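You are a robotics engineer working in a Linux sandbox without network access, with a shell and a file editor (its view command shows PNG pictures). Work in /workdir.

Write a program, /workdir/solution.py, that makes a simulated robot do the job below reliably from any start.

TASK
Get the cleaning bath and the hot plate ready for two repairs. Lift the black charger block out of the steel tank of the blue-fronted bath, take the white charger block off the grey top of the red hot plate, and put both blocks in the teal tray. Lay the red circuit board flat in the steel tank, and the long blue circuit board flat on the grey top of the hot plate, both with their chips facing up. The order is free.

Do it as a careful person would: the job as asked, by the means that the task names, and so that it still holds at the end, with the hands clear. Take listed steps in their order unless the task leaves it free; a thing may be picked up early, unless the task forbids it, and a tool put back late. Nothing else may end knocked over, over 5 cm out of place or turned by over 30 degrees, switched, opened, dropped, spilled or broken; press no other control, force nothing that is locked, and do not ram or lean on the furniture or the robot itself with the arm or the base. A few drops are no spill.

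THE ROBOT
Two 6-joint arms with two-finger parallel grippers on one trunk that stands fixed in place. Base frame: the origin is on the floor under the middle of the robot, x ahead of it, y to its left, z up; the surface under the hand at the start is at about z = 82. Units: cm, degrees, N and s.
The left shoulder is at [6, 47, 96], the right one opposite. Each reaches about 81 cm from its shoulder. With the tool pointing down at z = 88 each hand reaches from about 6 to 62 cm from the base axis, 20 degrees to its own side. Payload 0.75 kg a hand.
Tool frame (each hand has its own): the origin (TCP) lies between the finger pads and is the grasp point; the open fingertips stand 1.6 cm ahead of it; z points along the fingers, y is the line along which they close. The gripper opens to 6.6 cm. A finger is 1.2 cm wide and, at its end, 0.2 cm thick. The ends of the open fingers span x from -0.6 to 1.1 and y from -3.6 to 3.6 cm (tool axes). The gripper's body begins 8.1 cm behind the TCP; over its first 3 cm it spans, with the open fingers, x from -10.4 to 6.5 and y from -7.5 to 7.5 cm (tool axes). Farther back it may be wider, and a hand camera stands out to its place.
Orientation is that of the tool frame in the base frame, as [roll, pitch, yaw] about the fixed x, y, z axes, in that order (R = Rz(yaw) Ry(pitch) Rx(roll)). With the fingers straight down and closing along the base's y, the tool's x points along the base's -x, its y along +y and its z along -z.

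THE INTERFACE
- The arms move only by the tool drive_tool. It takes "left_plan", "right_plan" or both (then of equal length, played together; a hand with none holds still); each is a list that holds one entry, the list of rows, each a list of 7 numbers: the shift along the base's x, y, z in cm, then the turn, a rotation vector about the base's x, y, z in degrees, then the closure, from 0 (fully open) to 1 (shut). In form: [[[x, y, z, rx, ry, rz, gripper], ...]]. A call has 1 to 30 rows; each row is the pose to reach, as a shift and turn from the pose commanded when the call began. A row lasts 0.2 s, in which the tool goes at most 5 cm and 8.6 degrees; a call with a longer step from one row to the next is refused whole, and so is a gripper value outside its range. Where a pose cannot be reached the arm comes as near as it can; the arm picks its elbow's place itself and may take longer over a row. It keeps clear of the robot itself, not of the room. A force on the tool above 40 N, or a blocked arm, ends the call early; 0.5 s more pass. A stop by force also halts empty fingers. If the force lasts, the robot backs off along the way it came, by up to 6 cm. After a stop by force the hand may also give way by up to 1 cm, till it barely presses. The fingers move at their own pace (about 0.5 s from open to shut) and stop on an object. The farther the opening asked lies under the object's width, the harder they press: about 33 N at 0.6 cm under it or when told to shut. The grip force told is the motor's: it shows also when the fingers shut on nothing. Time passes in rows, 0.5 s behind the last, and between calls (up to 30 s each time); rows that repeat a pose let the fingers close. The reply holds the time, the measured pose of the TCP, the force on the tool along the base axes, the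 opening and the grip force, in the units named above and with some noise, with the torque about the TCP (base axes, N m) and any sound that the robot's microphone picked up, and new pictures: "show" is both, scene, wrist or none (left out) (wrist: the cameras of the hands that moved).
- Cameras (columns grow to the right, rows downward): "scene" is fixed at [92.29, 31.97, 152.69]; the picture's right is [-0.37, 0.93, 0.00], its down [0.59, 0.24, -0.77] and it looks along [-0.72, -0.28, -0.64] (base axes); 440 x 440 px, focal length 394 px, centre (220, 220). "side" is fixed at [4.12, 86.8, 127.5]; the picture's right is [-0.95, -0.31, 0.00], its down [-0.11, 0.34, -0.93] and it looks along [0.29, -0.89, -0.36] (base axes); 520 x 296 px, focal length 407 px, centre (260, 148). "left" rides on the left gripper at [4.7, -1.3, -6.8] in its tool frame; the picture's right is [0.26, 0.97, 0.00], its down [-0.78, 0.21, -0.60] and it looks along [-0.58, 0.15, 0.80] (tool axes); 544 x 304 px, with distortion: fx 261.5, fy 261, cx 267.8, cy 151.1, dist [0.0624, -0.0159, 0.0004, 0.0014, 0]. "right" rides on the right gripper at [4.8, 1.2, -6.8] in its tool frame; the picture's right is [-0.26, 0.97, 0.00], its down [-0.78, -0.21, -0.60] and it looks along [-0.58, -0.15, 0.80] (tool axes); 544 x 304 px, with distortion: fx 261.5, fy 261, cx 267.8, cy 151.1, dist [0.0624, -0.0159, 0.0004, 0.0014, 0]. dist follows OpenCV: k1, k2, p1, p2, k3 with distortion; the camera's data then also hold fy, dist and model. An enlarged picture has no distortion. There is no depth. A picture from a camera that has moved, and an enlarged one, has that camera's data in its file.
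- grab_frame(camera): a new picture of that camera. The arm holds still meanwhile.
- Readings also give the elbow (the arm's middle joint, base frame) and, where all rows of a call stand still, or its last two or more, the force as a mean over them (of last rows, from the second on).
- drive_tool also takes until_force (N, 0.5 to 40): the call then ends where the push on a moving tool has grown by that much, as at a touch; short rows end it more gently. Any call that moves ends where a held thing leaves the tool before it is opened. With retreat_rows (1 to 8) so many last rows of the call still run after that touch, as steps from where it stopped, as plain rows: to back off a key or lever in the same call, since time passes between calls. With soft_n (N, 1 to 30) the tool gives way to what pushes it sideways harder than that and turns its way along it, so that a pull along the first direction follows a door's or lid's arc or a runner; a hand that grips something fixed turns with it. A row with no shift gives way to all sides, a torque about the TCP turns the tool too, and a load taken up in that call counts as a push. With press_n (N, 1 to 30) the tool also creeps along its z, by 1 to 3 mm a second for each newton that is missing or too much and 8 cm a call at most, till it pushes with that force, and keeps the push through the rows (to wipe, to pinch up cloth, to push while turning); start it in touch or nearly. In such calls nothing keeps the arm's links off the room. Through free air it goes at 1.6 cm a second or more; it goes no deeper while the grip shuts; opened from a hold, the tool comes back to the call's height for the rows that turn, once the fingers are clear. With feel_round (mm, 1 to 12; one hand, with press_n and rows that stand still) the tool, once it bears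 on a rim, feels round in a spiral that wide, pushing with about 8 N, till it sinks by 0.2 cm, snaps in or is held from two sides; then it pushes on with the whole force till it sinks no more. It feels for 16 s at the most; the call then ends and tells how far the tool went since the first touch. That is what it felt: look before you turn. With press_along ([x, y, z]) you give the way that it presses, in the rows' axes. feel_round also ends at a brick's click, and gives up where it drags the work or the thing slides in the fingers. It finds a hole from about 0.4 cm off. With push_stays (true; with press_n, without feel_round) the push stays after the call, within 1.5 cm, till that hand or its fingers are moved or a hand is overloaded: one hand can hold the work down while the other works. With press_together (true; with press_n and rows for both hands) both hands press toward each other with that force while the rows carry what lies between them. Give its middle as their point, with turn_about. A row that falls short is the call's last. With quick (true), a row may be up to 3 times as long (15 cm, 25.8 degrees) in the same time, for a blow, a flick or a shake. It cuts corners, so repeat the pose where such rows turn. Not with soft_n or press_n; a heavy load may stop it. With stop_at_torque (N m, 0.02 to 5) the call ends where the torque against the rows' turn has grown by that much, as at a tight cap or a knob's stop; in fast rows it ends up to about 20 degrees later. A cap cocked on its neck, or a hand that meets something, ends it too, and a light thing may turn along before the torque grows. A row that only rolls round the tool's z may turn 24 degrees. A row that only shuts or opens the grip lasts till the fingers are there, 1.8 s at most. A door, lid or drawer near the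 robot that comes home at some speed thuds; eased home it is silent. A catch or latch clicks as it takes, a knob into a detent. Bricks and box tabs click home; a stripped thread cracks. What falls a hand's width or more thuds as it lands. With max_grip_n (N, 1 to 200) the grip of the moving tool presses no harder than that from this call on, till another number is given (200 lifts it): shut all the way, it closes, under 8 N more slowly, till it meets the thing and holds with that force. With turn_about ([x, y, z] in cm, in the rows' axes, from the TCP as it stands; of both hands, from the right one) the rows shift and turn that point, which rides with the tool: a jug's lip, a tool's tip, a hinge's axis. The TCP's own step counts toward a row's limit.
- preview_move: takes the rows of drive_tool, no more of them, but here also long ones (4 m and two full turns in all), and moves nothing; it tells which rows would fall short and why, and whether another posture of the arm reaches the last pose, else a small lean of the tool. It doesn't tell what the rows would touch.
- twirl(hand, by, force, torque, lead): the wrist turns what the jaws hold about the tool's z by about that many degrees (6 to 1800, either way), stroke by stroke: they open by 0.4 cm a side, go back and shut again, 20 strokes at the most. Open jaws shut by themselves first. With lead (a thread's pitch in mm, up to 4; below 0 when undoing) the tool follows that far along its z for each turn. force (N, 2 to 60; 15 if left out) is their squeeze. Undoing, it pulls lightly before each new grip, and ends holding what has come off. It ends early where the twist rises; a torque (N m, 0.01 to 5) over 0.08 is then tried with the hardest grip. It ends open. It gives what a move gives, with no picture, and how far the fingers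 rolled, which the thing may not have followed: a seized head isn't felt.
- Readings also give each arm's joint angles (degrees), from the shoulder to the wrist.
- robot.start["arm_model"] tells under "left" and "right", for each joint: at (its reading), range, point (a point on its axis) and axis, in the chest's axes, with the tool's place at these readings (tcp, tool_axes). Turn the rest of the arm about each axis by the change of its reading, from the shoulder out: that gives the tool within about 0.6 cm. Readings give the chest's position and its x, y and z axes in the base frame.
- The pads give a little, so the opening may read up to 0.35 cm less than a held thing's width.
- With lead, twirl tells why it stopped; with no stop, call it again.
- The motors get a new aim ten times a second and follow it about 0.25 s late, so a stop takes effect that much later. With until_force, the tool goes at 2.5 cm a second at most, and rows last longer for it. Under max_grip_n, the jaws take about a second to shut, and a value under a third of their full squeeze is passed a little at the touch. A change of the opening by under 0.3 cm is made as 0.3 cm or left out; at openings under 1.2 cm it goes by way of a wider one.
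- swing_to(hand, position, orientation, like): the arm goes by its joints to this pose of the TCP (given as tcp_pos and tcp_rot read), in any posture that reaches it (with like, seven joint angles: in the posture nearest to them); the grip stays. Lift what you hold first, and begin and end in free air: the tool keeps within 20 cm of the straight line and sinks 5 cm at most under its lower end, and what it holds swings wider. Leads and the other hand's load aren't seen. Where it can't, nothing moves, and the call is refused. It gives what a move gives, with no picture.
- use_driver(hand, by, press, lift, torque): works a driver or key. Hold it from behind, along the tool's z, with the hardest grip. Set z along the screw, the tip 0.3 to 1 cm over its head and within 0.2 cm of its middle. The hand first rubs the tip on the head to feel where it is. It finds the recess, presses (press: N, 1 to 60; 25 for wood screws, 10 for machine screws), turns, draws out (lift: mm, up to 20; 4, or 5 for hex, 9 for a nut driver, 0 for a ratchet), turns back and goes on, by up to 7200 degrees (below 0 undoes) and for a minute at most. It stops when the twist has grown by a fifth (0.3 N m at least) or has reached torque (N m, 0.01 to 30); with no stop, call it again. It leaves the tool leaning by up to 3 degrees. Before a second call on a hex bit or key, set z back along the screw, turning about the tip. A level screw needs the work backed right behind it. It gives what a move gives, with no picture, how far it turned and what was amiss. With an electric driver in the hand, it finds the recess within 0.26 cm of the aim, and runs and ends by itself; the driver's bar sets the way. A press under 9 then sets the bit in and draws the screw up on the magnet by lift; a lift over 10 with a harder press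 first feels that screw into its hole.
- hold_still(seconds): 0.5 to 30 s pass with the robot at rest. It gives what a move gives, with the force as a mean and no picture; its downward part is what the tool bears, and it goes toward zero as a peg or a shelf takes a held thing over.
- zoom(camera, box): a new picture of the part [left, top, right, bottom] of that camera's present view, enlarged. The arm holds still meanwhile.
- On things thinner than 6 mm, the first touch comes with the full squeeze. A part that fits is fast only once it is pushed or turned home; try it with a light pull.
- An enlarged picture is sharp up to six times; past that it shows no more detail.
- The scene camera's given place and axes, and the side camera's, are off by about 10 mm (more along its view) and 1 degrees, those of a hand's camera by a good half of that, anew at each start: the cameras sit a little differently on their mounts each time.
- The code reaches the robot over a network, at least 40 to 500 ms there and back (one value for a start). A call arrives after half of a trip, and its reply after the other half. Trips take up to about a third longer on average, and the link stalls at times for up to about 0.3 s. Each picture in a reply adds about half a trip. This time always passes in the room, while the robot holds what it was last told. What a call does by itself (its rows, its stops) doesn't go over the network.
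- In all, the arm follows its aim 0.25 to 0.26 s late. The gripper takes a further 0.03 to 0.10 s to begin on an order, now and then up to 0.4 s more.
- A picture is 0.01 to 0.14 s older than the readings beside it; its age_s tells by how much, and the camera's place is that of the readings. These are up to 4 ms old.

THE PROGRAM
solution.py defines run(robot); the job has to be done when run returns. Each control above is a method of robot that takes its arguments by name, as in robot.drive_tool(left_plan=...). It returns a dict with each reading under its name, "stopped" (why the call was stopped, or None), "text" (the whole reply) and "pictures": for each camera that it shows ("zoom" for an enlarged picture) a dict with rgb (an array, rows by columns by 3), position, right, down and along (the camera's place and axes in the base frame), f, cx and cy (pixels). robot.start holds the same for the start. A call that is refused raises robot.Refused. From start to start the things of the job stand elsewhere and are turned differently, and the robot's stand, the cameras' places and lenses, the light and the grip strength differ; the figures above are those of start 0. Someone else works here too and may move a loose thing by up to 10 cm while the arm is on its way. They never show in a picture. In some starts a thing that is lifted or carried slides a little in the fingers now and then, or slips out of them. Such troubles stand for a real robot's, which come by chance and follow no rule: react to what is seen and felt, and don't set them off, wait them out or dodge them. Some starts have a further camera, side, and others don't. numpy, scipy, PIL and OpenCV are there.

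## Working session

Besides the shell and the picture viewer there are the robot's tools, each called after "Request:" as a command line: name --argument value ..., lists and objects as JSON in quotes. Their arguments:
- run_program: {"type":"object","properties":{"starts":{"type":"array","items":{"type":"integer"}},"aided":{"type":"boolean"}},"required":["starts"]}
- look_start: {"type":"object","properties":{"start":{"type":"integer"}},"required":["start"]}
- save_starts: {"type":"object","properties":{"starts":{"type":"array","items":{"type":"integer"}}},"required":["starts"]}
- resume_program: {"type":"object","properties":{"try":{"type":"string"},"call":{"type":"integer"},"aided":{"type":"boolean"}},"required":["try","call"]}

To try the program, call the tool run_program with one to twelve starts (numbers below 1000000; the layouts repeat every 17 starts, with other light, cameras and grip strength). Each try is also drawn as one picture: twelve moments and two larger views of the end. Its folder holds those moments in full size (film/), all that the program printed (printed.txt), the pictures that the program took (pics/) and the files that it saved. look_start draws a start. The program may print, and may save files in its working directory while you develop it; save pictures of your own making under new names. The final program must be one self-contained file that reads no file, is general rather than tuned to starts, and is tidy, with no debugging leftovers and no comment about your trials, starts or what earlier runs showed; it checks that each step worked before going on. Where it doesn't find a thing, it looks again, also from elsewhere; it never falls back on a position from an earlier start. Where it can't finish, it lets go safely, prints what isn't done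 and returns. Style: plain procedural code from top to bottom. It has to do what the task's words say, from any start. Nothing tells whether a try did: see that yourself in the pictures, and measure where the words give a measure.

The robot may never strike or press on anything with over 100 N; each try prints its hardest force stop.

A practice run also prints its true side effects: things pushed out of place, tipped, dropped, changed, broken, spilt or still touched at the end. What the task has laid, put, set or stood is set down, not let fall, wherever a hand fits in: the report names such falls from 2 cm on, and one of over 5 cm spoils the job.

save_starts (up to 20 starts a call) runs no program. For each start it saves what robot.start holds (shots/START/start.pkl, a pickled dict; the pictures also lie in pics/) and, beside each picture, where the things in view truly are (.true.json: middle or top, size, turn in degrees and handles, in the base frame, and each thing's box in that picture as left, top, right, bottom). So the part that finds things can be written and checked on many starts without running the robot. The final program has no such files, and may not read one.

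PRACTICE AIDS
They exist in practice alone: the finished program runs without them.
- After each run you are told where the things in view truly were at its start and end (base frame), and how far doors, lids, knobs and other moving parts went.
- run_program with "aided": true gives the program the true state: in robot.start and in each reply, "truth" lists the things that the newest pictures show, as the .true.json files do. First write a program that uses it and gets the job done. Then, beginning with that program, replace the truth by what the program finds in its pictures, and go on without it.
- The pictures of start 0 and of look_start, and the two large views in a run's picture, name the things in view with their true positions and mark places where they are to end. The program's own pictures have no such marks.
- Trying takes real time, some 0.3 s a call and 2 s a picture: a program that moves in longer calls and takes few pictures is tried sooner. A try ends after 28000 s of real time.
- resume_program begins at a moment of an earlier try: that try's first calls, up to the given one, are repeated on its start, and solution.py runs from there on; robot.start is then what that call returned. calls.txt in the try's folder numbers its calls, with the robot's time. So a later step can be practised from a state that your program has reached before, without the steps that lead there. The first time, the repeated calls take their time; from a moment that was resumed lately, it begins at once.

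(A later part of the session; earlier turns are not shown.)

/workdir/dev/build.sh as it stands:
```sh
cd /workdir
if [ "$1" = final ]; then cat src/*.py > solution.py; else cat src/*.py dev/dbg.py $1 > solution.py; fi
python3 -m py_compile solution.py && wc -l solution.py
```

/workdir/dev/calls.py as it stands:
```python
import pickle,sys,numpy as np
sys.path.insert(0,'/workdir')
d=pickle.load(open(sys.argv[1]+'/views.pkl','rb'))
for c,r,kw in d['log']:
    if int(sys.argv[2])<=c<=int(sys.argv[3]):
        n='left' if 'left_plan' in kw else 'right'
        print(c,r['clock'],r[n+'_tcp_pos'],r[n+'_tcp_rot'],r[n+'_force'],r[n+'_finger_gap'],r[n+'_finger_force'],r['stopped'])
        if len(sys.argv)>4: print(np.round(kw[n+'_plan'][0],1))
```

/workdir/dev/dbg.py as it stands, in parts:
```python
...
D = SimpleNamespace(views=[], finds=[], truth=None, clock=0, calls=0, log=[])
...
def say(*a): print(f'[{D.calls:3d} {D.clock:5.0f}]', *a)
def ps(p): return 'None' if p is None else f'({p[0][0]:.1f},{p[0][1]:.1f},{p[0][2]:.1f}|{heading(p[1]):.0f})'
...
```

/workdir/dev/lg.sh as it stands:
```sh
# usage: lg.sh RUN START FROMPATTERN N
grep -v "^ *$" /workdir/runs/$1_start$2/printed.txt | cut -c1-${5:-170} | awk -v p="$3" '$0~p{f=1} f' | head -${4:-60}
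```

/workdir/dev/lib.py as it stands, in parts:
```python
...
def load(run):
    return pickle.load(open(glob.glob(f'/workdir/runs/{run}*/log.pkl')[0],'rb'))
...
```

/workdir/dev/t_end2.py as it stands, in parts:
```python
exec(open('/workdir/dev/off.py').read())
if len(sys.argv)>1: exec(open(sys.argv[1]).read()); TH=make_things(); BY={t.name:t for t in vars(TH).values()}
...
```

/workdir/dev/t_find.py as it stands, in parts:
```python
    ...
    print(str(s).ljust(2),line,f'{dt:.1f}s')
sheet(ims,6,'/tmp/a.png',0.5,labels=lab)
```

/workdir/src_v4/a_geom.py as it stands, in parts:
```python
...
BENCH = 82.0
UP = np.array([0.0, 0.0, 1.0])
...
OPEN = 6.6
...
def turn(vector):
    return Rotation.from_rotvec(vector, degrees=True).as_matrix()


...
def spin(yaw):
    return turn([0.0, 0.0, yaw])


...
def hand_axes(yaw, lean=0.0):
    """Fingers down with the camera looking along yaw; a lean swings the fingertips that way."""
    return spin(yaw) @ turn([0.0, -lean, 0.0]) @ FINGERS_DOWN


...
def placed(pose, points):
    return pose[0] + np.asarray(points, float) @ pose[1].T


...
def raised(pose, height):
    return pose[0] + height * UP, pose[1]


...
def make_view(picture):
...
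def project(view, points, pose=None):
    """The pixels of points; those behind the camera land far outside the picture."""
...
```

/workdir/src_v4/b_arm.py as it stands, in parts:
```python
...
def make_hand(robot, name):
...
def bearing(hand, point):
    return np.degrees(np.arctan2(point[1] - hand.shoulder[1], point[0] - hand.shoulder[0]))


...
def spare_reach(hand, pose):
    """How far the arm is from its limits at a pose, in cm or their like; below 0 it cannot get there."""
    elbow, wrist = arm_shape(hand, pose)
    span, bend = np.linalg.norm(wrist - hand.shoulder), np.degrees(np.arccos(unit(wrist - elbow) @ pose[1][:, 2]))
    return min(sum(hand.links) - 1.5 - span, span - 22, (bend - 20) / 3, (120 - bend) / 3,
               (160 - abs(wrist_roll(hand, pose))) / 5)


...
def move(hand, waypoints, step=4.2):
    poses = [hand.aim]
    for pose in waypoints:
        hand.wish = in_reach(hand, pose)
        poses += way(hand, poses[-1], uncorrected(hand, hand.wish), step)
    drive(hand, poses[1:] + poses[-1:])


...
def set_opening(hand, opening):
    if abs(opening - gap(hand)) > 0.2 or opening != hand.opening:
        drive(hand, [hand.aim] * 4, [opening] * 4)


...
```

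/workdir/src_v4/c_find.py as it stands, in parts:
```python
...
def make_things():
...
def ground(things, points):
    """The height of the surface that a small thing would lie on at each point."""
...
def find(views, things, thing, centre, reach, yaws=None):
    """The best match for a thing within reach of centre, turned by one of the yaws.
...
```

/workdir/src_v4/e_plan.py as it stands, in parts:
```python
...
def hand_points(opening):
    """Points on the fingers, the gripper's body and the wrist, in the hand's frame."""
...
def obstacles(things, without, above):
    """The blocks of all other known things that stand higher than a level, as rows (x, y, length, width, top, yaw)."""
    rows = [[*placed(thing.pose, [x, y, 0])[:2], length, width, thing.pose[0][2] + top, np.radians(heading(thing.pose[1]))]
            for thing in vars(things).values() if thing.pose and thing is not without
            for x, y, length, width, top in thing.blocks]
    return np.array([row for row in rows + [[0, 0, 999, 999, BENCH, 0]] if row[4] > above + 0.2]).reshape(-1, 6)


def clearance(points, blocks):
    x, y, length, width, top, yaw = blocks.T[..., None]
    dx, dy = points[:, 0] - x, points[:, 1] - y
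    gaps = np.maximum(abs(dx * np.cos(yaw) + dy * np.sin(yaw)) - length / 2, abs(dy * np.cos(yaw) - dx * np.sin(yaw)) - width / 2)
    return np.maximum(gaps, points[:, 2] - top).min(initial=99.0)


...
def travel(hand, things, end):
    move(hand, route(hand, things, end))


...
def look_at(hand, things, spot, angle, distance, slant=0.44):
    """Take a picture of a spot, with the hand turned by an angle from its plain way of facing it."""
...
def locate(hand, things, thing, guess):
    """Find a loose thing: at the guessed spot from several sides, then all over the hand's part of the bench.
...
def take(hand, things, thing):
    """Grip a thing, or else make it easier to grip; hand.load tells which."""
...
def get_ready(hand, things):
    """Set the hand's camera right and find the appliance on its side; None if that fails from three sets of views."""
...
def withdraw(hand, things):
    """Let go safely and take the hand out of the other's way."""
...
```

```bash
cd /workdir && cat > dev/x_topple.py <<'E'

# ---- experiment: topple the chargers on purpose and record views of them
import random
def true_charger(robot, things, thing, other):
    r = robot.grab_frame(camera='scene')
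    ts = [t for t in D.truth if t['name'] == 'wall charger']
    ts = sorted(ts, key=lambda t: -np.linalg.norm(np.array(t['centre'][:2]) - other))
    return make_view(r['pictures']['scene']), (ts[0] if ts and np.linalg.norm(np.array(ts[0]['centre'][:2]) - other) > 2.5 else None)
def _run(robot):
    things = make_things()
    left, right = make_hand(robot, "left"), make_hand(robot, "right")
    apps = {}
    for hand, other in ((left, right), (right, left)):
        withdraw(other, things); apps[hand.name] = get_ready(hand, things)
    rnd = random.Random(int(robot.start['left_tcp_pos'][0] * 1000)); samples = []
    other = apps['left'].pose[0][:2]
    for hand, thing, count in ((right, things.white, 6), (left, things.black, 3)):
        withdraw(hand, things)
        locate(hand, things, things.tray, np.array([43.0, 4.0, BENCH]))
        locate(hand, things, things.blue if hand is right else things.red, np.array([33.0, 10.0 * hand.side, BENCH]))
        locate(hand, things, thing, apps[hand.name].pose[0])
        withdraw(hand, things)
        scene, t = true_charger(robot, things, thing, other)
        for k in range(count):
            try:
                before, old = scene, thing.pose
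                for _ in range(3):
                    if not hand.load: take(hand, things, thing)
                if not hand.load: say('not taken'); break
                for _ in range(99):
                    spot = np.array([rnd.uniform(34, 47), hand.side * rnd.uniform(5, 17), BENCH + rnd.uniform(9, 13)])
                    a = rnd.choice([0, 90, 180, 270])
                    axes = hand_axes(bearing(hand, spot) + rnd.uniform(-60, 60)); axes = turn(axes @ spin(a)[:, 0] * rnd.uniform(30, 48)) @ axes
                    pose = spot, axes
                    if spare_reach(hand, pose) > 2 and clearance(placed(pose, hand_points(6.6)), obstacles(things, thing, 0)) > 2.5 and ground(things, spot) == BENCH: break
                move(hand, [raised(hand.wish, 2)]); travel(hand, things, pose)
                hand.load = None; set_opening(hand, OPEN); move(hand, [raised(hand.wish, 5)]); thing.pose = None
                withdraw(hand, things)
                scene, t = true_charger(robot, things, thing, other)
                if t is None: say('gone'); break
                c = np.array(t['centre']); c[2] = ground(things, c)
                vs = [v for v in (look_at(hand, things, c + [rnd.uniform(-2, 2), rnd.uniform(-2, 2), 2.6], a * hand.side, 11, 0.46) for a in (0, 60, -60, 25, -100)) if v]
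                h = t['foot_top_z'][1] - t['foot_top_z'][0]
                i = 0 if t['tilt'] < 45 else 1 if t['tilt'] > 135 else 2 if h < 4.6 else 3
                vars(thing).update(thing.shapes[i], upright=i == 0); thing.doubted = [c]; thing.slides = 1
                ms = [find([v], things, thing, c, 1.5) for v in vs]
                m = max(ms, key=lambda m: m.score * m.share)
                say('SAMPLE', thing.name, 'stance', i, t['centre'], t['tilt'], t['yaw'], round(h, 1), [ps(m.pose) + f'{m.score:.2f}' for m in ms])
                D.summary.append(f'{thing.name[0]}{i}')
                samples.append(dict(name=thing.name, truth=t, stance=i, views=[v.index for v in vs], before=before, after=scene, old=old,
                                    poses={k: x.pose for k, x in vars(things).items()}))
                thing.pose = (c, m.pose[1]); thing.rise = 0
                withdraw(hand, things)
            except Trouble as e:
                say('trouble', e); withdraw(hand, things)
                if thing.pose is None: break
        if t: other = np.array(t['centre'][:2])
        withdraw(hand, things)
    for s in samples:
        for v in (s['before'], s['after']): v.rgb = v.rgb.astype('u1'); v.clear = v.clear.astype('u1')
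    pickle.dump(samples, open('samples.pkl', 'wb'))
E
sh dev/build.sh dev/x_topple.py
```

```text
1253 solution.py
```

Request:
run_program --starts '[300,301,302,303,304,305]' --aided true

```text
start 300: the program ran to its end; ended at 534 s after 300 calls; force stops 0; side effects: charger main on the floor; charger main was dropped, not set down; charger main was dragged, not carried; picture: runs/017_start300/film.png
truly, at the start (base frame, cm): wall charger middle [36.6, 33.1, 92.5], turned -92.0 degrees; job tray middle [43.3, 6.3, 83.4], turned 179.0 degrees; wall charger middle [44.3, -31.2, 92.5], turned 165.0 degrees; logic board middle [28.2, 8.6, 82.2], turned -13.0 degrees; ultrasonic bath tank top [36.7, 33.1, 91.2], turned -90.0 degrees; logic board middle [29.6, -8.0, 82.2], turned -42.0 degrees; preheater plate top [39.0, -29.0, 91.2], turned -90.0 degrees; ultrasonic bath stop button middle [27.8, 25.4, 87.0], slid to -0.0 (shut 0.0, open 0.3); preheater middle [39.0, -29.0, 86.6], turned -90.0 degrees; preheater heat dial middle [29.0, -29.3, 85.6], turned to 0.0 degrees (shut 0.0, open 240.0); ultrasonic bath middle [36.7, 33.1, 89.3], turned -90.0 degrees; ultrasonic bath time dial middle [27.0, 34.0, 86.5], turned to 120.0 degrees (shut 0.0, open 240.0); preheater power switch middle [29.6, -35.5, 86.0], turned to -12.0 degrees (shut -12.0, open 12.0); mended lead left half middle [52.1, 12.3, 82.4]; tweezers middle [52.0, -18.0, 82.4], turned -80.0 degrees; mended lead left plug middle [52.0, 18.6, 82.6], turned -88.0 degrees
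truly, at the end (base frame, cm): wall charger middle [34.4, -6.5, 1.3], turned -91.0 degrees; job tray middle [42.5, 6.5, 83.4], turned 177.0 degrees; wall charger middle [37.2, -27.2, 92.5], turned 166.0 degrees; logic board middle [28.2, 8.6, 82.2], turned -13.0 degrees; ultrasonic bath tank top [36.7, 33.1, 91.2], turned -90.0 degrees; logic board middle [24.9, -5.0, 82.2], turned -19.0 degrees; preheater plate top [39.0, -29.0, 91.2], turned -90.0 degrees; preheater power switch middle [29.6, -35.5, 86.0], turned to -12.0 degrees (shut -12.0, open 12.0); ultrasonic bath middle [36.7, 33.1, 89.3], turned -90.0 degrees; preheater heat dial middle [29.0, -29.3, 85.6], turned to 0.0 degrees (shut 0.0, open 240.0); ultrasonic bath stop button middle [27.8, 25.4, 87.0], slid to -0.0 (shut 0.0, open 0.3); preheater middle [39.0, -29.0, 86.6], turned -90.0 degrees; ultrasonic bath cord middle [43.9, 43.1, 83.4]; ultrasonic bath plug middle [43.6, 52.1, 84.2], turned -88.0 degrees; preheater cord middle [51.1, -33.8, 83.7]; screwdriver middle [50.7, -37.2, 82.6], turned 0.0 degrees
truly, parts that move: ultrasonic bath stop button slides from 0 (shut) to 3 (open) mm: -0 at the start, -0 to -0 on the way, -0 at the end; preheater heat dial turns from 0 (shut) to 240 (open) degrees: 0 at the start, 0 to 0 on the way, 0 at the end; ultrasonic bath time dial turns from 0 (shut) to 240 (open) degrees: 120 at the start, 120 to 120 on the way, 120 at the end; preheater power switch turns from -12 (shut) to 12 (open) degrees: -12 at the start, -12 to -12 on the way, -12 at the end; ultrasonic bath start button slides from 0 (shut) to 3 (open) mm: -0 at the start, -0 to -0 on the way, -0 at the end; board holder screw knob turns from 0 (shut) to 630 (open) degrees: 0 at the start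, 0 to 0 on the way, 0 at the end; board holder jaw slides from 0 (shut) to 14 (open) mm: 0 at the start, 0 to 0 on the way, 0 at the end
                                                                                                                                                                                                                                                                                                                                                                                                                                                                                                                                                                                                                                                                                                                                                                                                                                                                                                                                                                                                                                                                                                                                                                                                                                                                                                                                                                                                                                                                                                                                                                                                                                                                                                                                                                                                                                                                                                                                                                                                                                                                                     ['moved?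 white charger', 'moved? white charger', 'moved? white charger', 'moved? white charger', 'moved? white charger', 'moved? white charger', 'moved? white charger', 'moved? white charger', 'moved? white charger', 'moved? white charger', 'moved? white charger', 'moved? white charger', 'moved? white charger', '!heard', 'b3', '!heard', 'b0', 'moved? black charger', 'moved? black charger', 'slid', 'moved? black charger', 'moved? black charger', 'moved? black charger'] 300 calls 62 pictures

start 301: the program ran to its end; ended at 250 s after 123 calls; force stops 0; side effects: charger main was dropped, not set down; wall charger was let fall 11 cm into its place; picture: runs/017_start301/film.png
truly, at the start (base frame, cm): wall charger middle [36.6, 33.1, 92.5], turned -92.0 degrees; job tray middle [42.2, 10.5, 83.4], turned -5.0 degrees; wall charger middle [39.5, -25.6, 92.5], turned 155.0 degrees; logic board middle [26.0, 2.6, 82.2], turned 3.0 degrees; ultrasonic bath tank top [36.7, 33.1, 91.2], turned -90.0 degrees; logic board middle [27.1, -12.5, 82.2], turned 100.0 degrees; preheater plate top [39.0, -29.0, 91.2], turned -90.0 degrees; ultrasonic bath stop button middle [27.8, 25.4, 87.0], slid to -0.0 (shut 0.0, open 0.3); ultrasonic bath start button middle [27.8, 29.0, 87.0], slid to -0.0 (shut 0.0, open 0.3); preheater middle [39.0, -29.0, 86.6], turned -90.0 degrees; preheater heat dial middle [29.0, -29.3, 85.6], turned to 0.0 degrees (shut 0.0, open 240.0); ultrasonic bath middle [36.7, 33.1, 89.3], turned -90.0 degrees; ultrasonic bath time dial middle [27.0, 34.0, 86.5], turned to 120.0 degrees (shut 0.0, open 240.0); preheater power switch middle [29.6, -35.5, 86.0], turned to -12.0 degrees (shut -12.0, open 12.0); tweezers middle [52.0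, -18.0, 82.4], turned -80.0 degrees; mended lead right plug middle [53.0, -7.6, 82.6], turned -88.0 degrees
truly, at the end (base frame, cm): wall charger middle [36.6, 33.1, 92.5], turned -92.0 degrees; job tray middle [42.2, 10.5, 83.4], turned -5.0 degrees; wall charger middle [61.7, -19.7, 83.3], turned 88.0 degrees; logic board middle [26.0, 2.6, 82.2], turned 3.0 degrees; ultrasonic bath tank top [36.7, 33.1, 91.2], turned -90.0 degrees; logic board middle [27.1, -12.5, 82.2], turned 100.0 degrees; preheater plate top [39.0, -29.0, 91.2], turned -90.0 degrees; lid middle [68.5, -27.0, 85.7], turned -90.0 degrees; preheater plug middle [56.1, -39.0, 84.3], turned -90.0 degrees; preheater cord middle [51.1, -33.8, 83.7]; solder paste pot middle [68.5, -27.0, 84.0], turned -90.0 degrees; pry tool middle [56.1, -18.8, 82.3], turned -98.0 degrees; flux syringe middle [65.6, -19.5, 82.9], turned -86.0 degrees; tweezers middle [52.0, -18.0, 82.4], turned -80.0 degrees; screwdriver middle [50.7, -37.2, 82.6], turned 0.0 degrees; microfibre cloth middle [60.4, -43.3, 82.1], its own corners [[53.1, -36.2, 82.2], [53.5, -50.0, 82.1], [67.2, -50.1, 82.1], [66.8, -36.3, 82.1]], 100% lying open
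truly, parts that move: ultrasonic bath stop button slides from 0 (shut) to 3 (open) mm: -0 at the start, -0 to -0 on the way, -0 at the end; ultrasonic bath start button slides from 0 (shut) to 3 (open) mm: -0 at the start, -0 to -0 on the way, -0 at the end; preheater heat dial turns from 0 (shut) to 240 (open) degrees: 0 at the start, 0 to 0 on the way, 0 at the end; ultrasonic bath time dial turns from 0 (shut) to 240 (open) degrees: 120 at the start, 120 to 120 on the way, 120 at the end; preheater power switch turns from -12 (shut) to 12 (open) degrees: -12 at the start, -12 to -12 on the way, -12 at the end
~~~~~~^^^
TypeError: 'NoneType' object is not subscriptable

                                                                                                                                                                                                                                                                                                                                                                                                                                                                                                                                                                                                                                                                                                                                                                                                                                                                                                                                                                                                                                                                                                                                                                                                                                                                                                                                                                                                                                                                                                                                                                                                                                                                                                                                                                                     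                                                                                                                                                                                                                                                                                                                                                                                                                                                                                                                                                                                                                                                                                                            ['w0', 'CRASH'] 123 calls 35 pictures

start 302: the program ran to its end; ended at 706 s after 356 calls; force stops 0; side effects: charger main was dropped, not set down; charger main was dropped, not set down; wall charger was let fall 17 cm into its place; wall charger was let fall 9 cm into its place; picture: runs/017_start302/film.png
truly, at the start (base frame, cm): wall charger middle [36.6, 33.1, 92.5], turned -92.0 degrees; job tray middle [41.0, 5.0, 83.2], turned 0.0 degrees; wall charger middle [35.1, -24.8, 92.5], turned 114.0 degrees; logic board middle [27.3, 11.6, 82.2], turned 71.0 degrees; ultrasonic bath tank top [36.7, 33.0, 91.2], turned -90.0 degrees; logic board middle [38.8, -13.1, 82.2], turned 47.0 degrees; preheater plate top [39.0, -29.0, 91.2], turned -90.0 degrees; ultrasonic bath stop button middle [27.8, 25.4, 87.0], slid to -0.0 (shut 0.0, open 0.3); ultrasonic bath start button middle [27.8, 29.0, 87.0], slid to -0.0 (shut 0.0, open 0.3); ultrasonic bath middle [36.8, 33.0, 89.3], turned -90.0 degrees; preheater middle [39.0, -29.0, 86.6], turned -90.0 degrees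; preheater heat dial middle [28.9, -29.3, 85.6], turned to 0.0 degrees (shut 0.0, open 240.0); ultrasonic bath time dial middle [27.0, 34.0, 86.5], turned to 120.0 degrees (shut 0.0, open 240.0); mended lead right plug middle [53.0, -7.6, 82.6], turned -88.0 degrees; tweezers middle [52.0, -18.0, 82.4], turned -80.0 degrees; mended lead left half middle [52.1, 12.3, 82.4]
truly, at the end (base frame, cm): wall charger middle [34.4, 18.3, 83.3], turned -144.0 degrees; job tray middle [41.1, 4.3, 83.2], turned 2.0 degrees; wall charger middle [51.2, -9.3, 83.9], turned -160.0 degrees; logic board middle [27.3, 11.6, 82.2], turned 71.0 degrees; ultrasonic bath tank top [36.7, 33.1, 91.2], turned -90.0 degrees; logic board middle [39.3, -13.7, 82.2], turned 43.0 degrees; preheater plate top [39.0, -29.0, 91.2], turned -90.0 degrees; ultrasonic bath time dial middle [27.0, 34.0, 86.5], turned to 120.0 degrees (shut 0.0, open 240.0); ultrasonic bath start button middle [27.8, 29.0, 87.0], slid to -0.0 (shut 0.0, open 0.3); ultrasonic bath middle [36.8, 33.1, 89.3], turned -90.0 degrees; preheater power switch middle [29.6, -35.5, 86.0], turned to -12.0 degrees (shut -12.0, open 12.0); preheater heat dial middle [28.9, -29.3, 85.6], turned to 0.0 degrees (shut 0.0, open 240.0); preheater middle [39.0, -29.0, 86.6], turned -90.0 degrees; ultrasonic bath cord middle [43.9, 43.1, 83.3]; ultrasonic bath plug middle [43.5, 52.1, 84.2], turned -87.0 degrees; preheater cord middle [51.1, -33.8, 83.7]
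truly, parts that move: ultrasonic bath stop button slides from 0 (shut) to 3 (open) mm: -0 at the start, -0 to -0 on the way, -0 at the end; ultrasonic bath start button slides from 0 (shut) to 3 (open) mm: -0 at the start, -0 to -0 on the way, -0 at the end; preheater heat dial turns from 0 (shut) to 240 (open) degrees: 0 at the start, 0 to 0 on the way, 0 at the end; ultrasonic bath time dial turns from 0 (shut) to 240 (open) degrees: 120 at the start, 120 to 120 on the way, 120 at the end; preheater power switch turns from -12 (shut) to 12 (open) degrees: -12 at the start, -12 to -12 on the way, -12 at the end
p 6.6
                                                                                                                                                                                                                                                                                                                                                                                                                                                                                                                                                                                                                                                                                                                                                                                                                                                                                                                                                                                                                                                                                                                                                                                                                                                                                                                                                                                                                                                                                                                                                                                                                                                                                                                                                                                                                                            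                                                                                                                                                                                                                                                                                                                                                                                                                                                                                                                                                                                                                                                     ['w2', '!heard', 'w2', '!heard', 'w1', 'slid', 'w1', 'w0', 'w1', 'b1'] 356 calls 81 pictures

start 303: the program ran to its end; ended at 769 s after 337 calls; force stops 0; side effects: charger main was dropped, not set down; wall charger was let fall 15 cm into its place; picture: runs/017_start303/film.png
truly, at the start (base frame, cm): wall charger middle [41.6, 33.1, 92.5], turned -92.0 degrees; job tray middle [46.0, 5.0, 83.2], turned 0.0 degrees; wall charger middle [45.8, -32.5, 92.5], turned 24.0 degrees; logic board middle [34.1, 6.8, 82.2], turned -156.0 degrees; ultrasonic bath tank top [41.7, 33.0, 91.2], turned -90.0 degrees; logic board middle [43.0, -11.4, 82.2], turned 53.0 degrees; preheater plate top [44.0, -29.0, 91.2], turned -90.0 degrees; ultrasonic bath stop button middle [32.8, 25.4, 87.0], slid to -0.0 (shut 0.0, open 0.3); ultrasonic bath start button middle [32.8, 29.0, 87.0], slid to -0.0 (shut 0.0, open 0.3); preheater heat dial middle [33.9, -29.3, 85.6], turned to 0.0 degrees (shut 0.0, open 240.0); ultrasonic bath time dial middle [32.0, 34.0, 86.5], turned to 120.0 degrees (shut 0.0, open 240.0); ultrasonic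 bath middle [41.8, 33.0, 89.3], turned -90.0 degrees; preheater middle [44.0, -29.0, 86.6], turned -90.0 degrees; preheater power switch middle [34.6, -35.5, 86.0], turned to -12.0 degrees (shut -12.0, open 12.0); mended lead left half middle [57.1, 12.3, 82.4]; mended lead left plug middle [57.0, 18.6, 82.6], turned -88.0 degrees
truly, at the end (base frame, cm): wall charger middle [36.0, 17.3, 83.3], turned 17.0 degrees; job tray middle [46.0, 4.9, 83.2], turned 0.0 degrees; wall charger middle [31.7, -7.6, 83.3], turned -13.0 degrees; logic board middle [34.1, 6.8, 82.2], turned -156.0 degrees; ultrasonic bath tank top [41.7, 33.0, 91.2], turned -90.0 degrees; logic board middle [43.1, -11.3, 82.2], turned 51.0 degrees; preheater plate top [44.0, -29.0, 91.2], turned -90.0 degrees; ultrasonic bath time dial middle [32.0, 34.0, 86.5], turned to 120.0 degrees (shut 0.0, open 240.0); ultrasonic bath start button middle [32.8, 29.0, 87.0], slid to -0.0 (shut 0.0, open 0.3); ultrasonic bath stop button middle [32.8, 25.4, 87.0], slid to -0.0 (shut 0.0, open 0.3); preheater power switch middle [34.6, -35.5, 86.0], turned to -12.0 degrees (shut -12.0, open 12.0); preheater heat dial middle [33.9, -29.3, 85.6], turned to 0.0 degrees (shut 0.0, open 240.0); ultrasonic bath middle [41.8, 33.0, 89.3], turned -90.0 degrees; preheater middle [44.0, -29.0, 86.6], turned -90.0 degrees; ultrasonic bath cord middle [48.9, 43.1, 83.3]; ultrasonic bath plug middle [48.5, 52.1, 84.2], turned -88.0 degrees
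truly, parts that move: ultrasonic bath stop button slides from 0 (shut) to 3 (open) mm: -0 at the start, -0 to -0 on the way, -0 at the end; ultrasonic bath start button slides from 0 (shut) to 3 (open) mm: -0 at the start, -0 to -0 on the way, -0 at the end; preheater heat dial turns from 0 (shut) to 240 (open) degrees: 0 at the start, 0 to 0 on the way, 0 at the end; ultrasonic bath time dial turns from 0 (shut) to 240 (open) degrees: 120 at the start, 120 to 120 on the way, 120 at the end; preheater power switch turns from -12 (shut) to 12 (open) degrees: -12 at the start, -12 to -12 on the way, -12 at the end
                                                                                                                                                                                                                                                                                                                                                                                                                                                                                                                                                                                                                                                                                                                                                                                                                                                                                                                                                                                                                                                                                                                                                                                                                                                                                                                                                                                                                                                                                                                                                                                                                                                                                                                                                                                                                                                  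                                                                                                                                                                                                                                                                                                                                                                                 ['w0', 'moved? white charger', 'moved? white charger', 'moved? white charger', 'moved? white charger', 'moved? white charger', 'moved? white charger', 'moved? white charger', 'moved? white charger', 'moved? white charger', 'moved? white charger', 'b2', 'b0', 'moved? black charger', 'moved? black charger', 'slid', '!heard', 'b1'] 337 calls 70 pictures

start 304: the program ran to its end; ended at 678 s after 343 calls; force stops 0; side effects: charger main was dropped, not set down; charger main was dropped, not set down; wall charger was let fall 10 cm into its place; wall charger was let fall 10 cm into its place; picture: runs/017_start304/film.png
truly, at the start (base frame, cm): wall charger middle [36.6, 28.1, 92.5], turned -92.0 degrees; job tray middle [41.0, 0.0, 83.2], turned 0.0 degrees; wall charger middle [33.8, -31.0, 92.5], turned -65.0 degrees; logic board middle [26.9, 10.3, 82.2], turned -123.0 degrees; ultrasonic bath tank top [36.7, 28.1, 91.2], turned -90.0 degrees; logic board middle [35.1, -21.6, 82.2], turned 88.0 degrees; preheater plate top [39.0, -34.0, 91.2], turned -90.0 degrees; ultrasonic bath start button middle [27.8, 24.0, 87.0], slid to -0.0 (shut 0.0, open 0.3); ultrasonic bath middle [36.7, 28.1, 89.3], turned -90.0 degrees; preheater middle [39.0, -34.0, 86.6], turned -90.0 degrees; ultrasonic bath time dial middle [27.0, 29.0, 86.5], turned to 120.0 degrees (shut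 0.0, open 240.0); preheater heat dial middle [29.0, -34.3, 85.6], turned to 0.0 degrees (shut 0.0, open 240.0); mended lead left plug middle [52.0, 13.6, 82.6], turned -88.0 degrees; mended lead left half middle [52.1, 7.3, 82.4]; preheater power switch middle [29.6, -40.5, 86.0], turned to -12.0 degrees (shut -12.0, open 12.0); sleeved splice middle [52.5, 0.5, 82.6], turned -88.0 degrees
truly, at the end (base frame, cm): wall charger middle [48.0, 17.1, 84.2], turned 180.0 degrees; job tray middle [41.0, 0.8, 83.2], turned 1.0 degrees; wall charger middle [53.7, -10.4, 84.2], turned -52.0 degrees; logic board middle [26.9, 10.3, 82.2], turned -123.0 degrees; ultrasonic bath tank top [36.7, 28.1, 91.2], turned -90.0 degrees; logic board middle [35.0, -21.4, 82.2], turned 88.0 degrees; preheater plate top [39.0, -34.0, 91.2], turned -90.0 degrees; ultrasonic bath time dial middle [27.0, 29.0, 86.5], turned to 120.0 degrees (shut 0.0, open 240.0); preheater power switch middle [29.6, -40.5, 86.0], turned to -12.0 degrees (shut -12.0, open 12.0); preheater heat dial middle [29.0, -34.3, 85.6], turned to 0.0 degrees (shut 0.0, open 240.0); ultrasonic bath start button middle [27.8, 24.0, 87.0], slid to -0.0 (shut 0.0, open 0.3); ultrasonic bath middle [36.7, 28.1, 89.3], turned -90.0 degrees; preheater middle [39.0, -34.0, 86.6], turned -90.0 degrees; ultrasonic bath plug middle [43.5, 47.1, 84.2], turned -88.0 degrees; ultrasonic bath cord middle [43.9, 38.1, 83.3]; preheater cord middle [51.1, -38.8, 83.7]
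truly, parts that move: ultrasonic bath start button slides from 0 (shut) to 3 (open) mm: -0 at the start, -0 to -0 on the way, -0 at the end; ultrasonic bath time dial turns from 0 (shut) to 240 (open) degrees: 120 at the start, 120 to 120 on the way, 120 at the end; preheater heat dial turns from 0 (shut) to 240 (open) degrees: 0 at the start, 0 to 0 on the way, 0 at the end; preheater power switch turns from -12 (shut) to 12 (open) degrees: -12 at the start, -12 to -12 on the way, -12 at the end; ultrasonic bath stop button slides from 0 (shut) to 3 (open) mm: -0 at the start, -0 to -0 on the way, -0 at the end; board holder screw knob turns from 0 (shut) to 630 (open) degrees: 0 at the start, 0 to 0 on the way, 0 at the end; board holder jaw slides from 0 (shut) to 14 (open) mm: 0 at the start, 0 to 0 on the way, 0 at the end
                                                                                                                                                                                                                                                                                                                                                                                                                                                                                                                                                                                                                                                                                                                                                                                                                                                                                                                                                                                                                                                                                                                                                                                                                                                                                                                                                                                                                                                                                                                                                                                                                      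                                                                                                                                                                                                                                                                                                                                                                                                                                                                                                                                                                                                                                                                                             ['w0', 'slid', '!heard', 'w0', 'w1', 'moved? white charger', 'moved? white charger', 'moved? white charger', 'moved? white charger', 'moved? white charger', 'moved? white charger', '!heard', 'b3', 'moved? black charger', 'moved? black charger', 'b2'] 343 calls 76 pictures

start 305: the program ran to its end; ended at 693 s after 347 calls; force stops 0; side effects: charger main on the floor; charger main was dropped, not set down; wall charger was let fall 8 cm into its place; picture: runs/017_start305/film.png
truly, at the start (base frame, cm): wall charger middle [41.6, 33.1, 92.5], turned -92.0 degrees; job tray middle [46.0, 5.0, 83.2], turned 0.0 degrees; wall charger middle [47.7, -32.0, 92.5], turned 108.0 degrees; logic board middle [31.1, 13.4, 82.2], turned -11.0 degrees; ultrasonic bath tank top [41.7, 33.0, 91.2], turned -90.0 degrees; logic board middle [35.7, -13.5, 82.2], turned -20.0 degrees; preheater plate top [44.0, -29.0, 91.2], turned -90.0 degrees; preheater heat dial middle [33.9, -29.3, 85.6], turned to 0.0 degrees (shut 0.0, open 240.0); preheater middle [44.0, -29.0, 86.6], turned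 -90.0 degrees; ultrasonic bath stop button middle [32.8, 25.4, 87.0], slid to -0.0 (shut 0.0, open 0.3); ultrasonic bath start button middle [32.8, 29.0, 87.0], slid to -0.0 (shut 0.0, open 0.3); preheater power switch middle [34.6, -35.5, 86.0], turned to -12.0 degrees (shut -12.0, open 12.0); mended lead right plug middle [58.0, -7.6, 82.6], turned -88.0 degrees; tweezers middle [57.0, -18.0, 82.4], turned -80.0 degrees; mended lead right half middle [57.9, -1.4, 82.4]; ultrasonic bath time dial middle [32.0, 34.0, 86.5], turned to 120.0 degrees (shut 0.0, open 240.0)
truly, at the end (base frame, cm): wall charger middle [36.4, 8.5, 84.0], turned -139.0 degrees; job tray middle [46.0, 5.0, 83.2], turned 0.0 degrees; wall charger middle [29.1, -35.5, 2.0], turned 45.0 degrees; logic board middle [31.1, 13.4, 82.2], turned -11.0 degrees; ultrasonic bath tank top [41.7, 33.0, 91.2], turned -90.0 degrees; logic board middle [35.7, -12.9, 82.2], turned -21.0 degrees; preheater plate top [44.0, -29.0, 91.2], turned -90.0 degrees; ultrasonic bath time dial middle [32.1, 34.0, 86.6], turned to 120.0 degrees (shut 0.0, open 240.0); ultrasonic bath start button middle [32.8, 29.0, 87.0], slid to -0.0 (shut 0.0, open 0.3); preheater power switch middle [34.6, -35.5, 86.0], turned to -12.0 degrees (shut -12.0, open 12.0); ultrasonic bath stop button middle [32.8, 25.4, 87.0], slid to -0.0 (shut 0.0, open 0.3); preheater heat dial middle [33.9, -29.3, 85.6], turned to 0.0 degrees (shut 0.0, open 240.0); ultrasonic bath middle [41.8, 33.0, 89.3], turned -90.0 degrees; preheater middle [44.0, -29.0, 86.6], turned -90.0 degrees; ultrasonic bath cord middle [48.9, 43.1, 83.3]; ultrasonic bath plug middle [48.5, 52.1, 84.2], turned -88.0 degrees
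truly, parts that move: preheater heat dial turns from 0 (shut) to 240 (open) degrees: 0 at the start, 0 to 0 on the way, 0 at the end; ultrasonic bath stop button slides from 0 (shut) to 3 (open) mm: -0 at the start, -0 to -0 on the way, -0 at the end; ultrasonic bath start button slides from 0 (shut) to 3 (open) mm: -0 at the start, -0 to -0 on the way, -0 at the end; preheater power switch turns from -12 (shut) to 12 (open) degrees: -12 at the start, -12 to -12 on the way, -12 at the end; ultrasonic bath time dial turns from 0 (shut) to 240 (open) degrees: 120 at the start, 120 to 120 on the way, 120 at the end
                                                                                                                                                                                                                                                                                                                                                                                                                                                                                                                                                                                                                                                                                                                                                                                                                                                                                                                                                                                                                                                                                                                                                                                                                                                                                                                                                                                                                                                                                                                                                                                                                                                                                                                                                                                                                                                  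                                                                                                                                                                                                                                                             ['w1', 'slid', '!heard', 'w1', '!heard', 'slid', 'moved? white charger', 'moved? white charger', 'moved? white charger', 'moved? white charger', 'moved? white charger', 'moved? white charger', 'moved? white charger', 'moved? white charger', 'moved? white charger', 'b3', 'moved? black charger', 'moved? black charger', 'slid', 'moved? black charger', 'moved? black charger', 'moved? black charger', 'moved? black charger', 'moved? black charger'] 347 calls 72 pictures
```

```bash
cd /workdir && for s in 300 302 303 304 305; do echo == $s; grep -E "SAMPLE|heard|slide |gone|trouble" runs/017_start$s/printed.txt | grep -v "^  *\[" | sed -E 's/ +/ /g' | cut -c1-215; done | head -60
```

```text
== 300
[103 177] trouble the fingers missed the white charger
[118 207] trouble the fingers missed the white charger
[133 237] trouble the fingers missed the white charger
[148 267] trouble the fingers missed the white charger
[163 297] trouble the fingers missed the white charger
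[178 327] trouble the fingers missed the white charger
[210 377] !! TEXT ['heard: thud']
[228 408] SAMPLE black charger stance 3 [41.0, 5.8, 85.1] 89 -98.0 5.3 ['(40.3,5.9,82.4|-102)0.55', '(40.1,5.8,82.4|-98)0.61', '(40.2,5.4,82.4|82)0.70', '(40.2,5.9,82.4|-99)0.69', '(40.0,5.7,82.4|-99)0.61']
[246 443] !! TEXT ['heard: thud, thud']
[264 472] SAMPLE black charger stance 0 [34.4, -6.5, 1.3] 0 -91.0 2.6 ['(33.0,-5.0,82.0|-38)0.11', 'None0.00', '(33.5,-6.2,82.0|135)0.16', '(32.9,-5.7,82.0|5)0.09', '(32.9,-7.4,82.0|134)0.15']
[265 478] slide 4.1 (34.4,-6.5,84.6|-30) [-6.06 3.5 0. ] 0.7s
[295 524] trouble the fingers missed the black charger
== 302
[121 230] SAMPLE white charger stance 2 [46.2, -11.9, 84.0] 90 31.0 4.0 ['(46.4,-13.4,82.0|140)0.66', '(46.8,-13.5,82.0|140)0.57', '(46.3,-13.2,82.0|-42)0.59', '(46.5,-13.3,82.0|-41)0.51', '(46.3,-13.2,82.0|-40)0.59
[138 267] !! TEXT ['heard: thud']
[156 302] SAMPLE white charger stance 2 [29.4, -5.0, 84.0] 90 73.0 4.0 ['(29.8,-6.3,82.0|153)0.70', '(30.0,-6.3,82.0|152)0.48', '(29.7,-6.5,82.0|-27)0.54', '(29.9,-6.3,82.0|153)0.60', '(29.8,-6.6,82.0|-28)0.52']
[172 338] !! TEXT ['heard: thud']
[190 371] SAMPLE white charger stance 1 [26.7, -17.0, 83.3] 180 109.0 2.6 ['(26.5,-18.6,82.0|13)0.54', '(26.6,-18.4,82.0|15)0.49', '(26.5,-18.3,82.0|17)0.58', '(26.4,-18.6,82.0|19)0.52', '(26.6,-18.7,82.0|16)0.59']
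[191 378] slide 1.6 (26.7,-17.0,84.6|60) [0. 5. 0.] 0.2s
[238 466] SAMPLE white charger stance 1 [31.7, -7.5, 83.3] 180 171.0 2.6 ['(32.0,-9.0,82.0|77)0.66', '(32.2,-9.0,82.0|76)0.70', '(32.0,-9.0,82.0|78)0.59', '(32.3,-9.0,82.0|76)0.63', '(32.1,-9.0,82.0|79)0.67']
[271 534] SAMPLE white charger stance 0 [27.9, -11.1, 83.3] 0 -61.0 2.6 ['(28.0,-12.7,82.0|-153)0.75', '(28.4,-12.7,82.0|26)0.63', '(27.9,-12.5,82.0|26)0.86', '(27.9,-12.8,82.0|28)0.67', '(28.0,-12.7,82.0|26)0.79']
[305 604] SAMPLE white charger stance 1 [51.2, -9.3, 83.9] 166 -160.0 3.5 ['(51.8,-10.3,82.0|107)0.58', '(52.6,-11.0,82.0|108)0.57', '(51.2,-10.7,82.0|107)0.41', '(52.0,-10.7,82.0|107)0.62', '(51.4,-10.2,82.0|108)0.
[352 694] SAMPLE black charger stance 1 [34.4, 18.3, 83.3] 180 -144.0 2.6 ['(33.4,17.8,82.0|125)0.46', '(33.4,17.7,82.0|125)0.63', '(36.0,17.8,82.0|-2)0.28', '(33.4,17.8,82.0|127)0.68', '(33.6,17.8,82.0|126)0.60']
[353 701] slide inf None None 0.1s
[353 701] trouble the left hand has no way to take the black charger
[354 702] slide inf None None 0.1s
[354 702] trouble the left hand has no way to take the black charger
== 303
[123 272] SAMPLE white charger stance 0 [35.2, -13.2, 83.3] 0 -13.0 2.6 ['(34.3,-13.5,82.0|75)0.83', '(34.6,-13.5,82.0|76)0.80', '(34.5,-13.5,82.0|78)0.80', '(34.5,-13.5,82.0|78)0.80', '(34.3,-13.4,82.0|76)0.85']
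[136 307] trouble the fingers missed the white charger
[152 346] trouble the fingers missed the white charger
[168 384] trouble the fingers missed the white charger
[184 424] trouble the fingers missed the white charger
[200 463] trouble the fingers missed the white charger
[250 572] SAMPLE black charger stance 2 [29.9, 6.6, 84.3] 89 24.0 4.6 ['(30.1,6.1,82.0|-166)0.48', '(30.2,6.9,82.0|-164)0.57', '(30.1,6.8,82.0|-166)0.46', '(29.8,6.8,82.0|-165)0.55', '(29.9,6.7,82.0|-163)0.42']
[284 648] SAMPLE black charger stance 0 [28.5, 19.4, 83.3] 0 -129.0 2.6 ['(28.4,19.6,82.0|142)0.75', '(28.4,19.5,82.0|139)0.73', '(28.5,19.5,82.0|-39)0.74', '(28.4,19.6,82.0|140)0.75', '(29.7,19.1,82.0|-96)0.29']
[285 655] slide 7.1 (28.5,19.4,84.6|-0) [-0. -3.5 0. ] 0.2s
[317 721] !! TEXT ['heard: thud']
[335 760] SAMPLE black charger stance 1 [36.0, 17.3, 83.3] 180 17.0 2.6 ['(36.0,17.6,82.0|-72)0.55', '(36.0,17.5,82.0|-74)0.65', '(36.9,17.1,82.0|14)0.25', '(35.9,17.6,82.0|-73)0.65', '(36.8,17.2,82.0|17)0.33']
== 304
[130 245] SAMPLE white charger stance 0 [38.2, -20.7, 83.8] 0 94.0 2.6 ['(37.8,-19.3,82.0|-176)0.76', '(37.8,-19.6,82.0|-174)0.76', '(37.3,-18.9,82.0|-176)0.84', '(37.8,-19.5,82.0|-173)0.80', '(37.3,-19.5,82.0|-175)
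[131 252] slide 5.0 (38.2,-20.7,84.6|90) [2.5 4.33 0. ] 0.6s
[160 309] !! TEXT ['heard: thud']
[178 344] SAMPLE white charger stance 0 [42.2, -15.8, 83.3] 0 179.0 2.6 ['(41.8,-14.3,82.0|-91)0.80', '(41.9,-14.6,82.0|-91)0.83', '(41.5,-14.5,82.0|-88)0.85', '(41.7,-14.5,82.0|-90)0.89', '(41.3,-14.7,82.0|-91)0.91
[212 415] SAMPLE white charger stance 1 [52.7, -9.9, 84.1] 167 122.0 3.8 ['(51.9,-8.3,82.0|-146)0.42', '(52.8,-8.8,82.0|32)0.46', '(51.5,-8.4,82.0|-48)0.19', '(52.1,-8.4,82.0|33)0.46', '(51.6,-8.3,82.0|39)0.34']
[224 440] trouble the fingers missed the white charger
[239 471] trouble the fingers missed the white charger
[255 503] trouble the fingers missed the white charger
[287 562] !! TEXT ['heard: thud']
[305 597] SAMPLE black charger stance 3 [57.3, 13.1, 84.8] 90 -35.0 5.2 ['(56.6,11.8,82.0|-42)0.35', '(56.4,12.1,82.0|-42)0.37', '(56.5,11.9,82.0|-44)0.39', '(57.1,12.2,82.0|-31)0.44', '(56.7,12.0,82.0|-39)0.41']
[340 668] SAMPLE black charger stance 2 [48.0, 17.1, 84.2] 96 180.0 4.3 ['(47.4,15.8,82.0|-99)0.05', '(47.2,16.1,82.0|-97)0.41', '(47.2,16.3,82.0|-95)0.54', '(47.4,17.6,82.0|178)0.32', '(47.4,16.4,82.0|-96)0.45']
[341 674] slide inf None None 0.1s
[341 674] trouble the left hand has no way to take the black charger
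== 305
[124 234] SAMPLE white charger stance 1 [36.0, -17.1, 83.8] 180 9.0 2.6 ['(36.9,-17.1,82.0|-80)0.63', '(36.5,-17.3,82.0|100)0.56', '(36.5,-17.2,82.0|-82)0.45', '(36.6,-17.2,82.0|101)0.61', '(36.4,-17.1,82.0|99)0.47'
[125 241] slide 3.7 (36.0,-17.1,84.6|90) [-7.79 4.5 0. ] 0.6s
[153 300] !! TEXT ['heard: thud']
[171 334] SAMPLE white charger stance 1 [30.6, -16.8, 83.6] 171 -8.0 3.2 ['(31.2,-16.8,82.0|-98)0.58', '(31.2,-16.8,82.0|-99)0.59', '(31.4,-16.7,82.0|-97)0.60', '(31.3,-16.7,82.0|-98)0.59', '(31.1,-16.6,82.0|-96)0.5
[172 340] slide 2.0 (30.6,-16.8,84.6|60) [-3.5 6.06 0. ] 0.3s
```

```bash
cd /workdir && sh dev/lg.sh 017 305 "172  *340" 18 170; python3 dev/calls.py runs/017_start305 178 188
```

```text
[172   340]     travel right (22.0,-36.0,110.0|-0) -> (22.0,-36.0,110.0|-0) err [ 0.18  0.24  0.65  0.51 -0.02  0.3 ] gap 6.6
[172   340] slide 2.0 (30.6,-16.8,84.6|60) [-3.5   6.06  0.  ] 0.3s
[173   344]     travel right (30.6,-16.8,91.6|60) -> (30.6,-16.8,95.1|60) err [-0.24 -0.33  0.57  0.69  1.15 -0.12] gap 6.6
[174   346]     steer (30.6,-16.8,92.6|60) err [ 0.1   0.3   0.38  0.49  0.11 -0.01] F [1.3, 1.5, 5.8]
[175   349]     steer (30.6,-16.8,89.1|60) err [-0.01  0.04 -0.11  0.01 -0.18  0.04] F [0.3, 0.8, 5.9]
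[176   349]   find white charger v[44] r1.4 0.58/0.86 (31.1,-16.9,82.0|-97) rise 0.0 0.1s
[177   352]     steer (31.1,-16.9,86.8|60) err [-0.07  0.06 -0.   -0.02 -0.24  0.08] F [0.0, 3.0, 5.6]
[178   352]   find white charger v[45] r1.4 0.58/0.88 (31.2,-16.8,82.0|-94) rise 0.0 0.1s
[179   354]     opening 0.0 gap 0.0 24.6 (31.1,-16.9,86.7|60)
[180   356]     steer (31.2,-16.8,85.8|63) err [-0.07  0.02 -0.02 -0.    0.25  0.01] F [-1.3, 0.2, 5.2]
[181   357]     steer (31.2,-16.8,85.0|63) err [0.12 0.09 0.17 0.24 0.05 0.12] F [1.9, 2.2, 8.1]
[181   357]     touch from (31.4,-16.7,85.2|63) err [0.12 0.09 0.17 0.24 0.05 0.12] F [1.9, 2.2, 8.1]
[183   359]     touched at (31.6,-16.5,85.0|63) F [0.8, -0.4, 21.8]
[185   367] !! TEXT ['heard: thud']
[186   369]     opening 6.6 gap 6.6 0.1 (27.4,-11.1,90.2|63)
[186   369] grip 3.8 (array([0. , 0. , 0.2]), np.float64(180.0), np.float64(18.0)) 6.6 2.6s
[187   374]     travel right (27.5,-13.8,91.6|86) -> (27.5,-13.8,91.6|86) err [-0.27 -0.09 -0.22 -0.62  2.06  0.37] gap 6.6
[188   376]     steer (27.6,-13.0,89.1|86) err [ 0.11 -0.    1.06  1.33 -0.81  0.02] F [1.5, 0.8, 7.1]
179 354.0 [30.65, -16.34, 88.06] [-179.3, 2.0, -117.4] [0.5, 0.0, 5.0] 0.0 24.6 None
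180 355.6 [30.7, -16.2, 87.2] [-179.8, 1.9, -114.6] [-1.3, 0.2, 5.2] 0.0 24.9 None
181 357.0 [30.89, -16.14, 86.61] [-179.7, 2.2, -114.5] [1.9, 2.2, 8.1] 0.0 25.3 None
182 358.4 [31.06, -15.98, 86.49] [-179.3, 3.0, -114.5] [2.2, 2.5, 21.8] 0.0 24.9 None
183 359.4 [31.09, -15.92, 86.49] [-179.2, 3.3, -114.5] [0.8, -0.4, 21.8] 0.0 24.9 None
184 364.4 [27.01, -9.33, 86.09] [-179.3, 2.8, -114.5] [-7.7, -14.1, 12.6] 0.0 25.0 None
185 366.6 [26.94, -10.49, 91.47] [178.9, 0.4, -114.3] [-0.8, 0.4, -8.9] 0.0 25.3 None
186 368.7 [27.01, -10.52, 91.61] [178.8, 0.3, -114.3] [-0.9, -1.1, -7.9] 6.6 0.1 None
187 373.9 [26.71, -14.0, 92.86] [-179.8, 18.9, -92.0] [7.7, 10.6, -0.2] 6.6 0.0 None
188 375.9 [27.08, -13.19, 91.69] [-176.8, 20.9, -91.4] [1.5, 0.8, 7.1] 6.6 0.1 None
```

```bash
cd /workdir && cat > dev/t_diff.py <<'E'
exec(open('/workdir/dev/off.py').read())
ims=[];lab=[]
for f in sorted(glob.glob('runs/017_start*/samples.pkl')):
    for s in pickle.load(open(f,'rb')):
        c=np.array(s['truth']['centre'])
        if c[2]<80: continue
        a,b=(np.log(cv2.GaussianBlur(s[k].rgb.astype('f4'),(0,0),0.8)+20) for k in ('before','after'))
        d=b-a; d=abs(d-np.median(d,(0,1))).max(2)
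        p=project(s['after'],c).round().astype(int); q=project(s['after'],s['old'][0]+UP).round().astype(int)
        im=cv2.cvtColor((d*700).clip(0,255).astype('u1'),cv2.COLOR_GRAY2RGB)
        cv2.circle(im,tuple(map(int,p)),18,(0,255,0),1); cv2.circle(im,tuple(map(int,q)),18,(255,0,0),1)
        H,W=im.shape[:2]; m=project(s['after'],np.array([40.,0,82])).astype(int)
        im=cv2.copyMakeBorder(im,200,200,200,200,0)[m[1]+200-100:m[1]+200+70,m[0]+200-160:m[0]+200+160]
        cv2.putText(im,f"{f[14:17]} {s['name'][0]}{s['stance']}",(3,12),0,0.45,(255,255,0)); ims.append(im)
while len(ims)%4: ims.append(0*ims[0])
cv2.imwrite('/tmp/a.png',np.vstack([np.hstack(ims[i:i+4]) for i in range(0,len(ims),4)])[...,::-1])
E
python3 dev/t_diff.py
```

```text
(no output)
```

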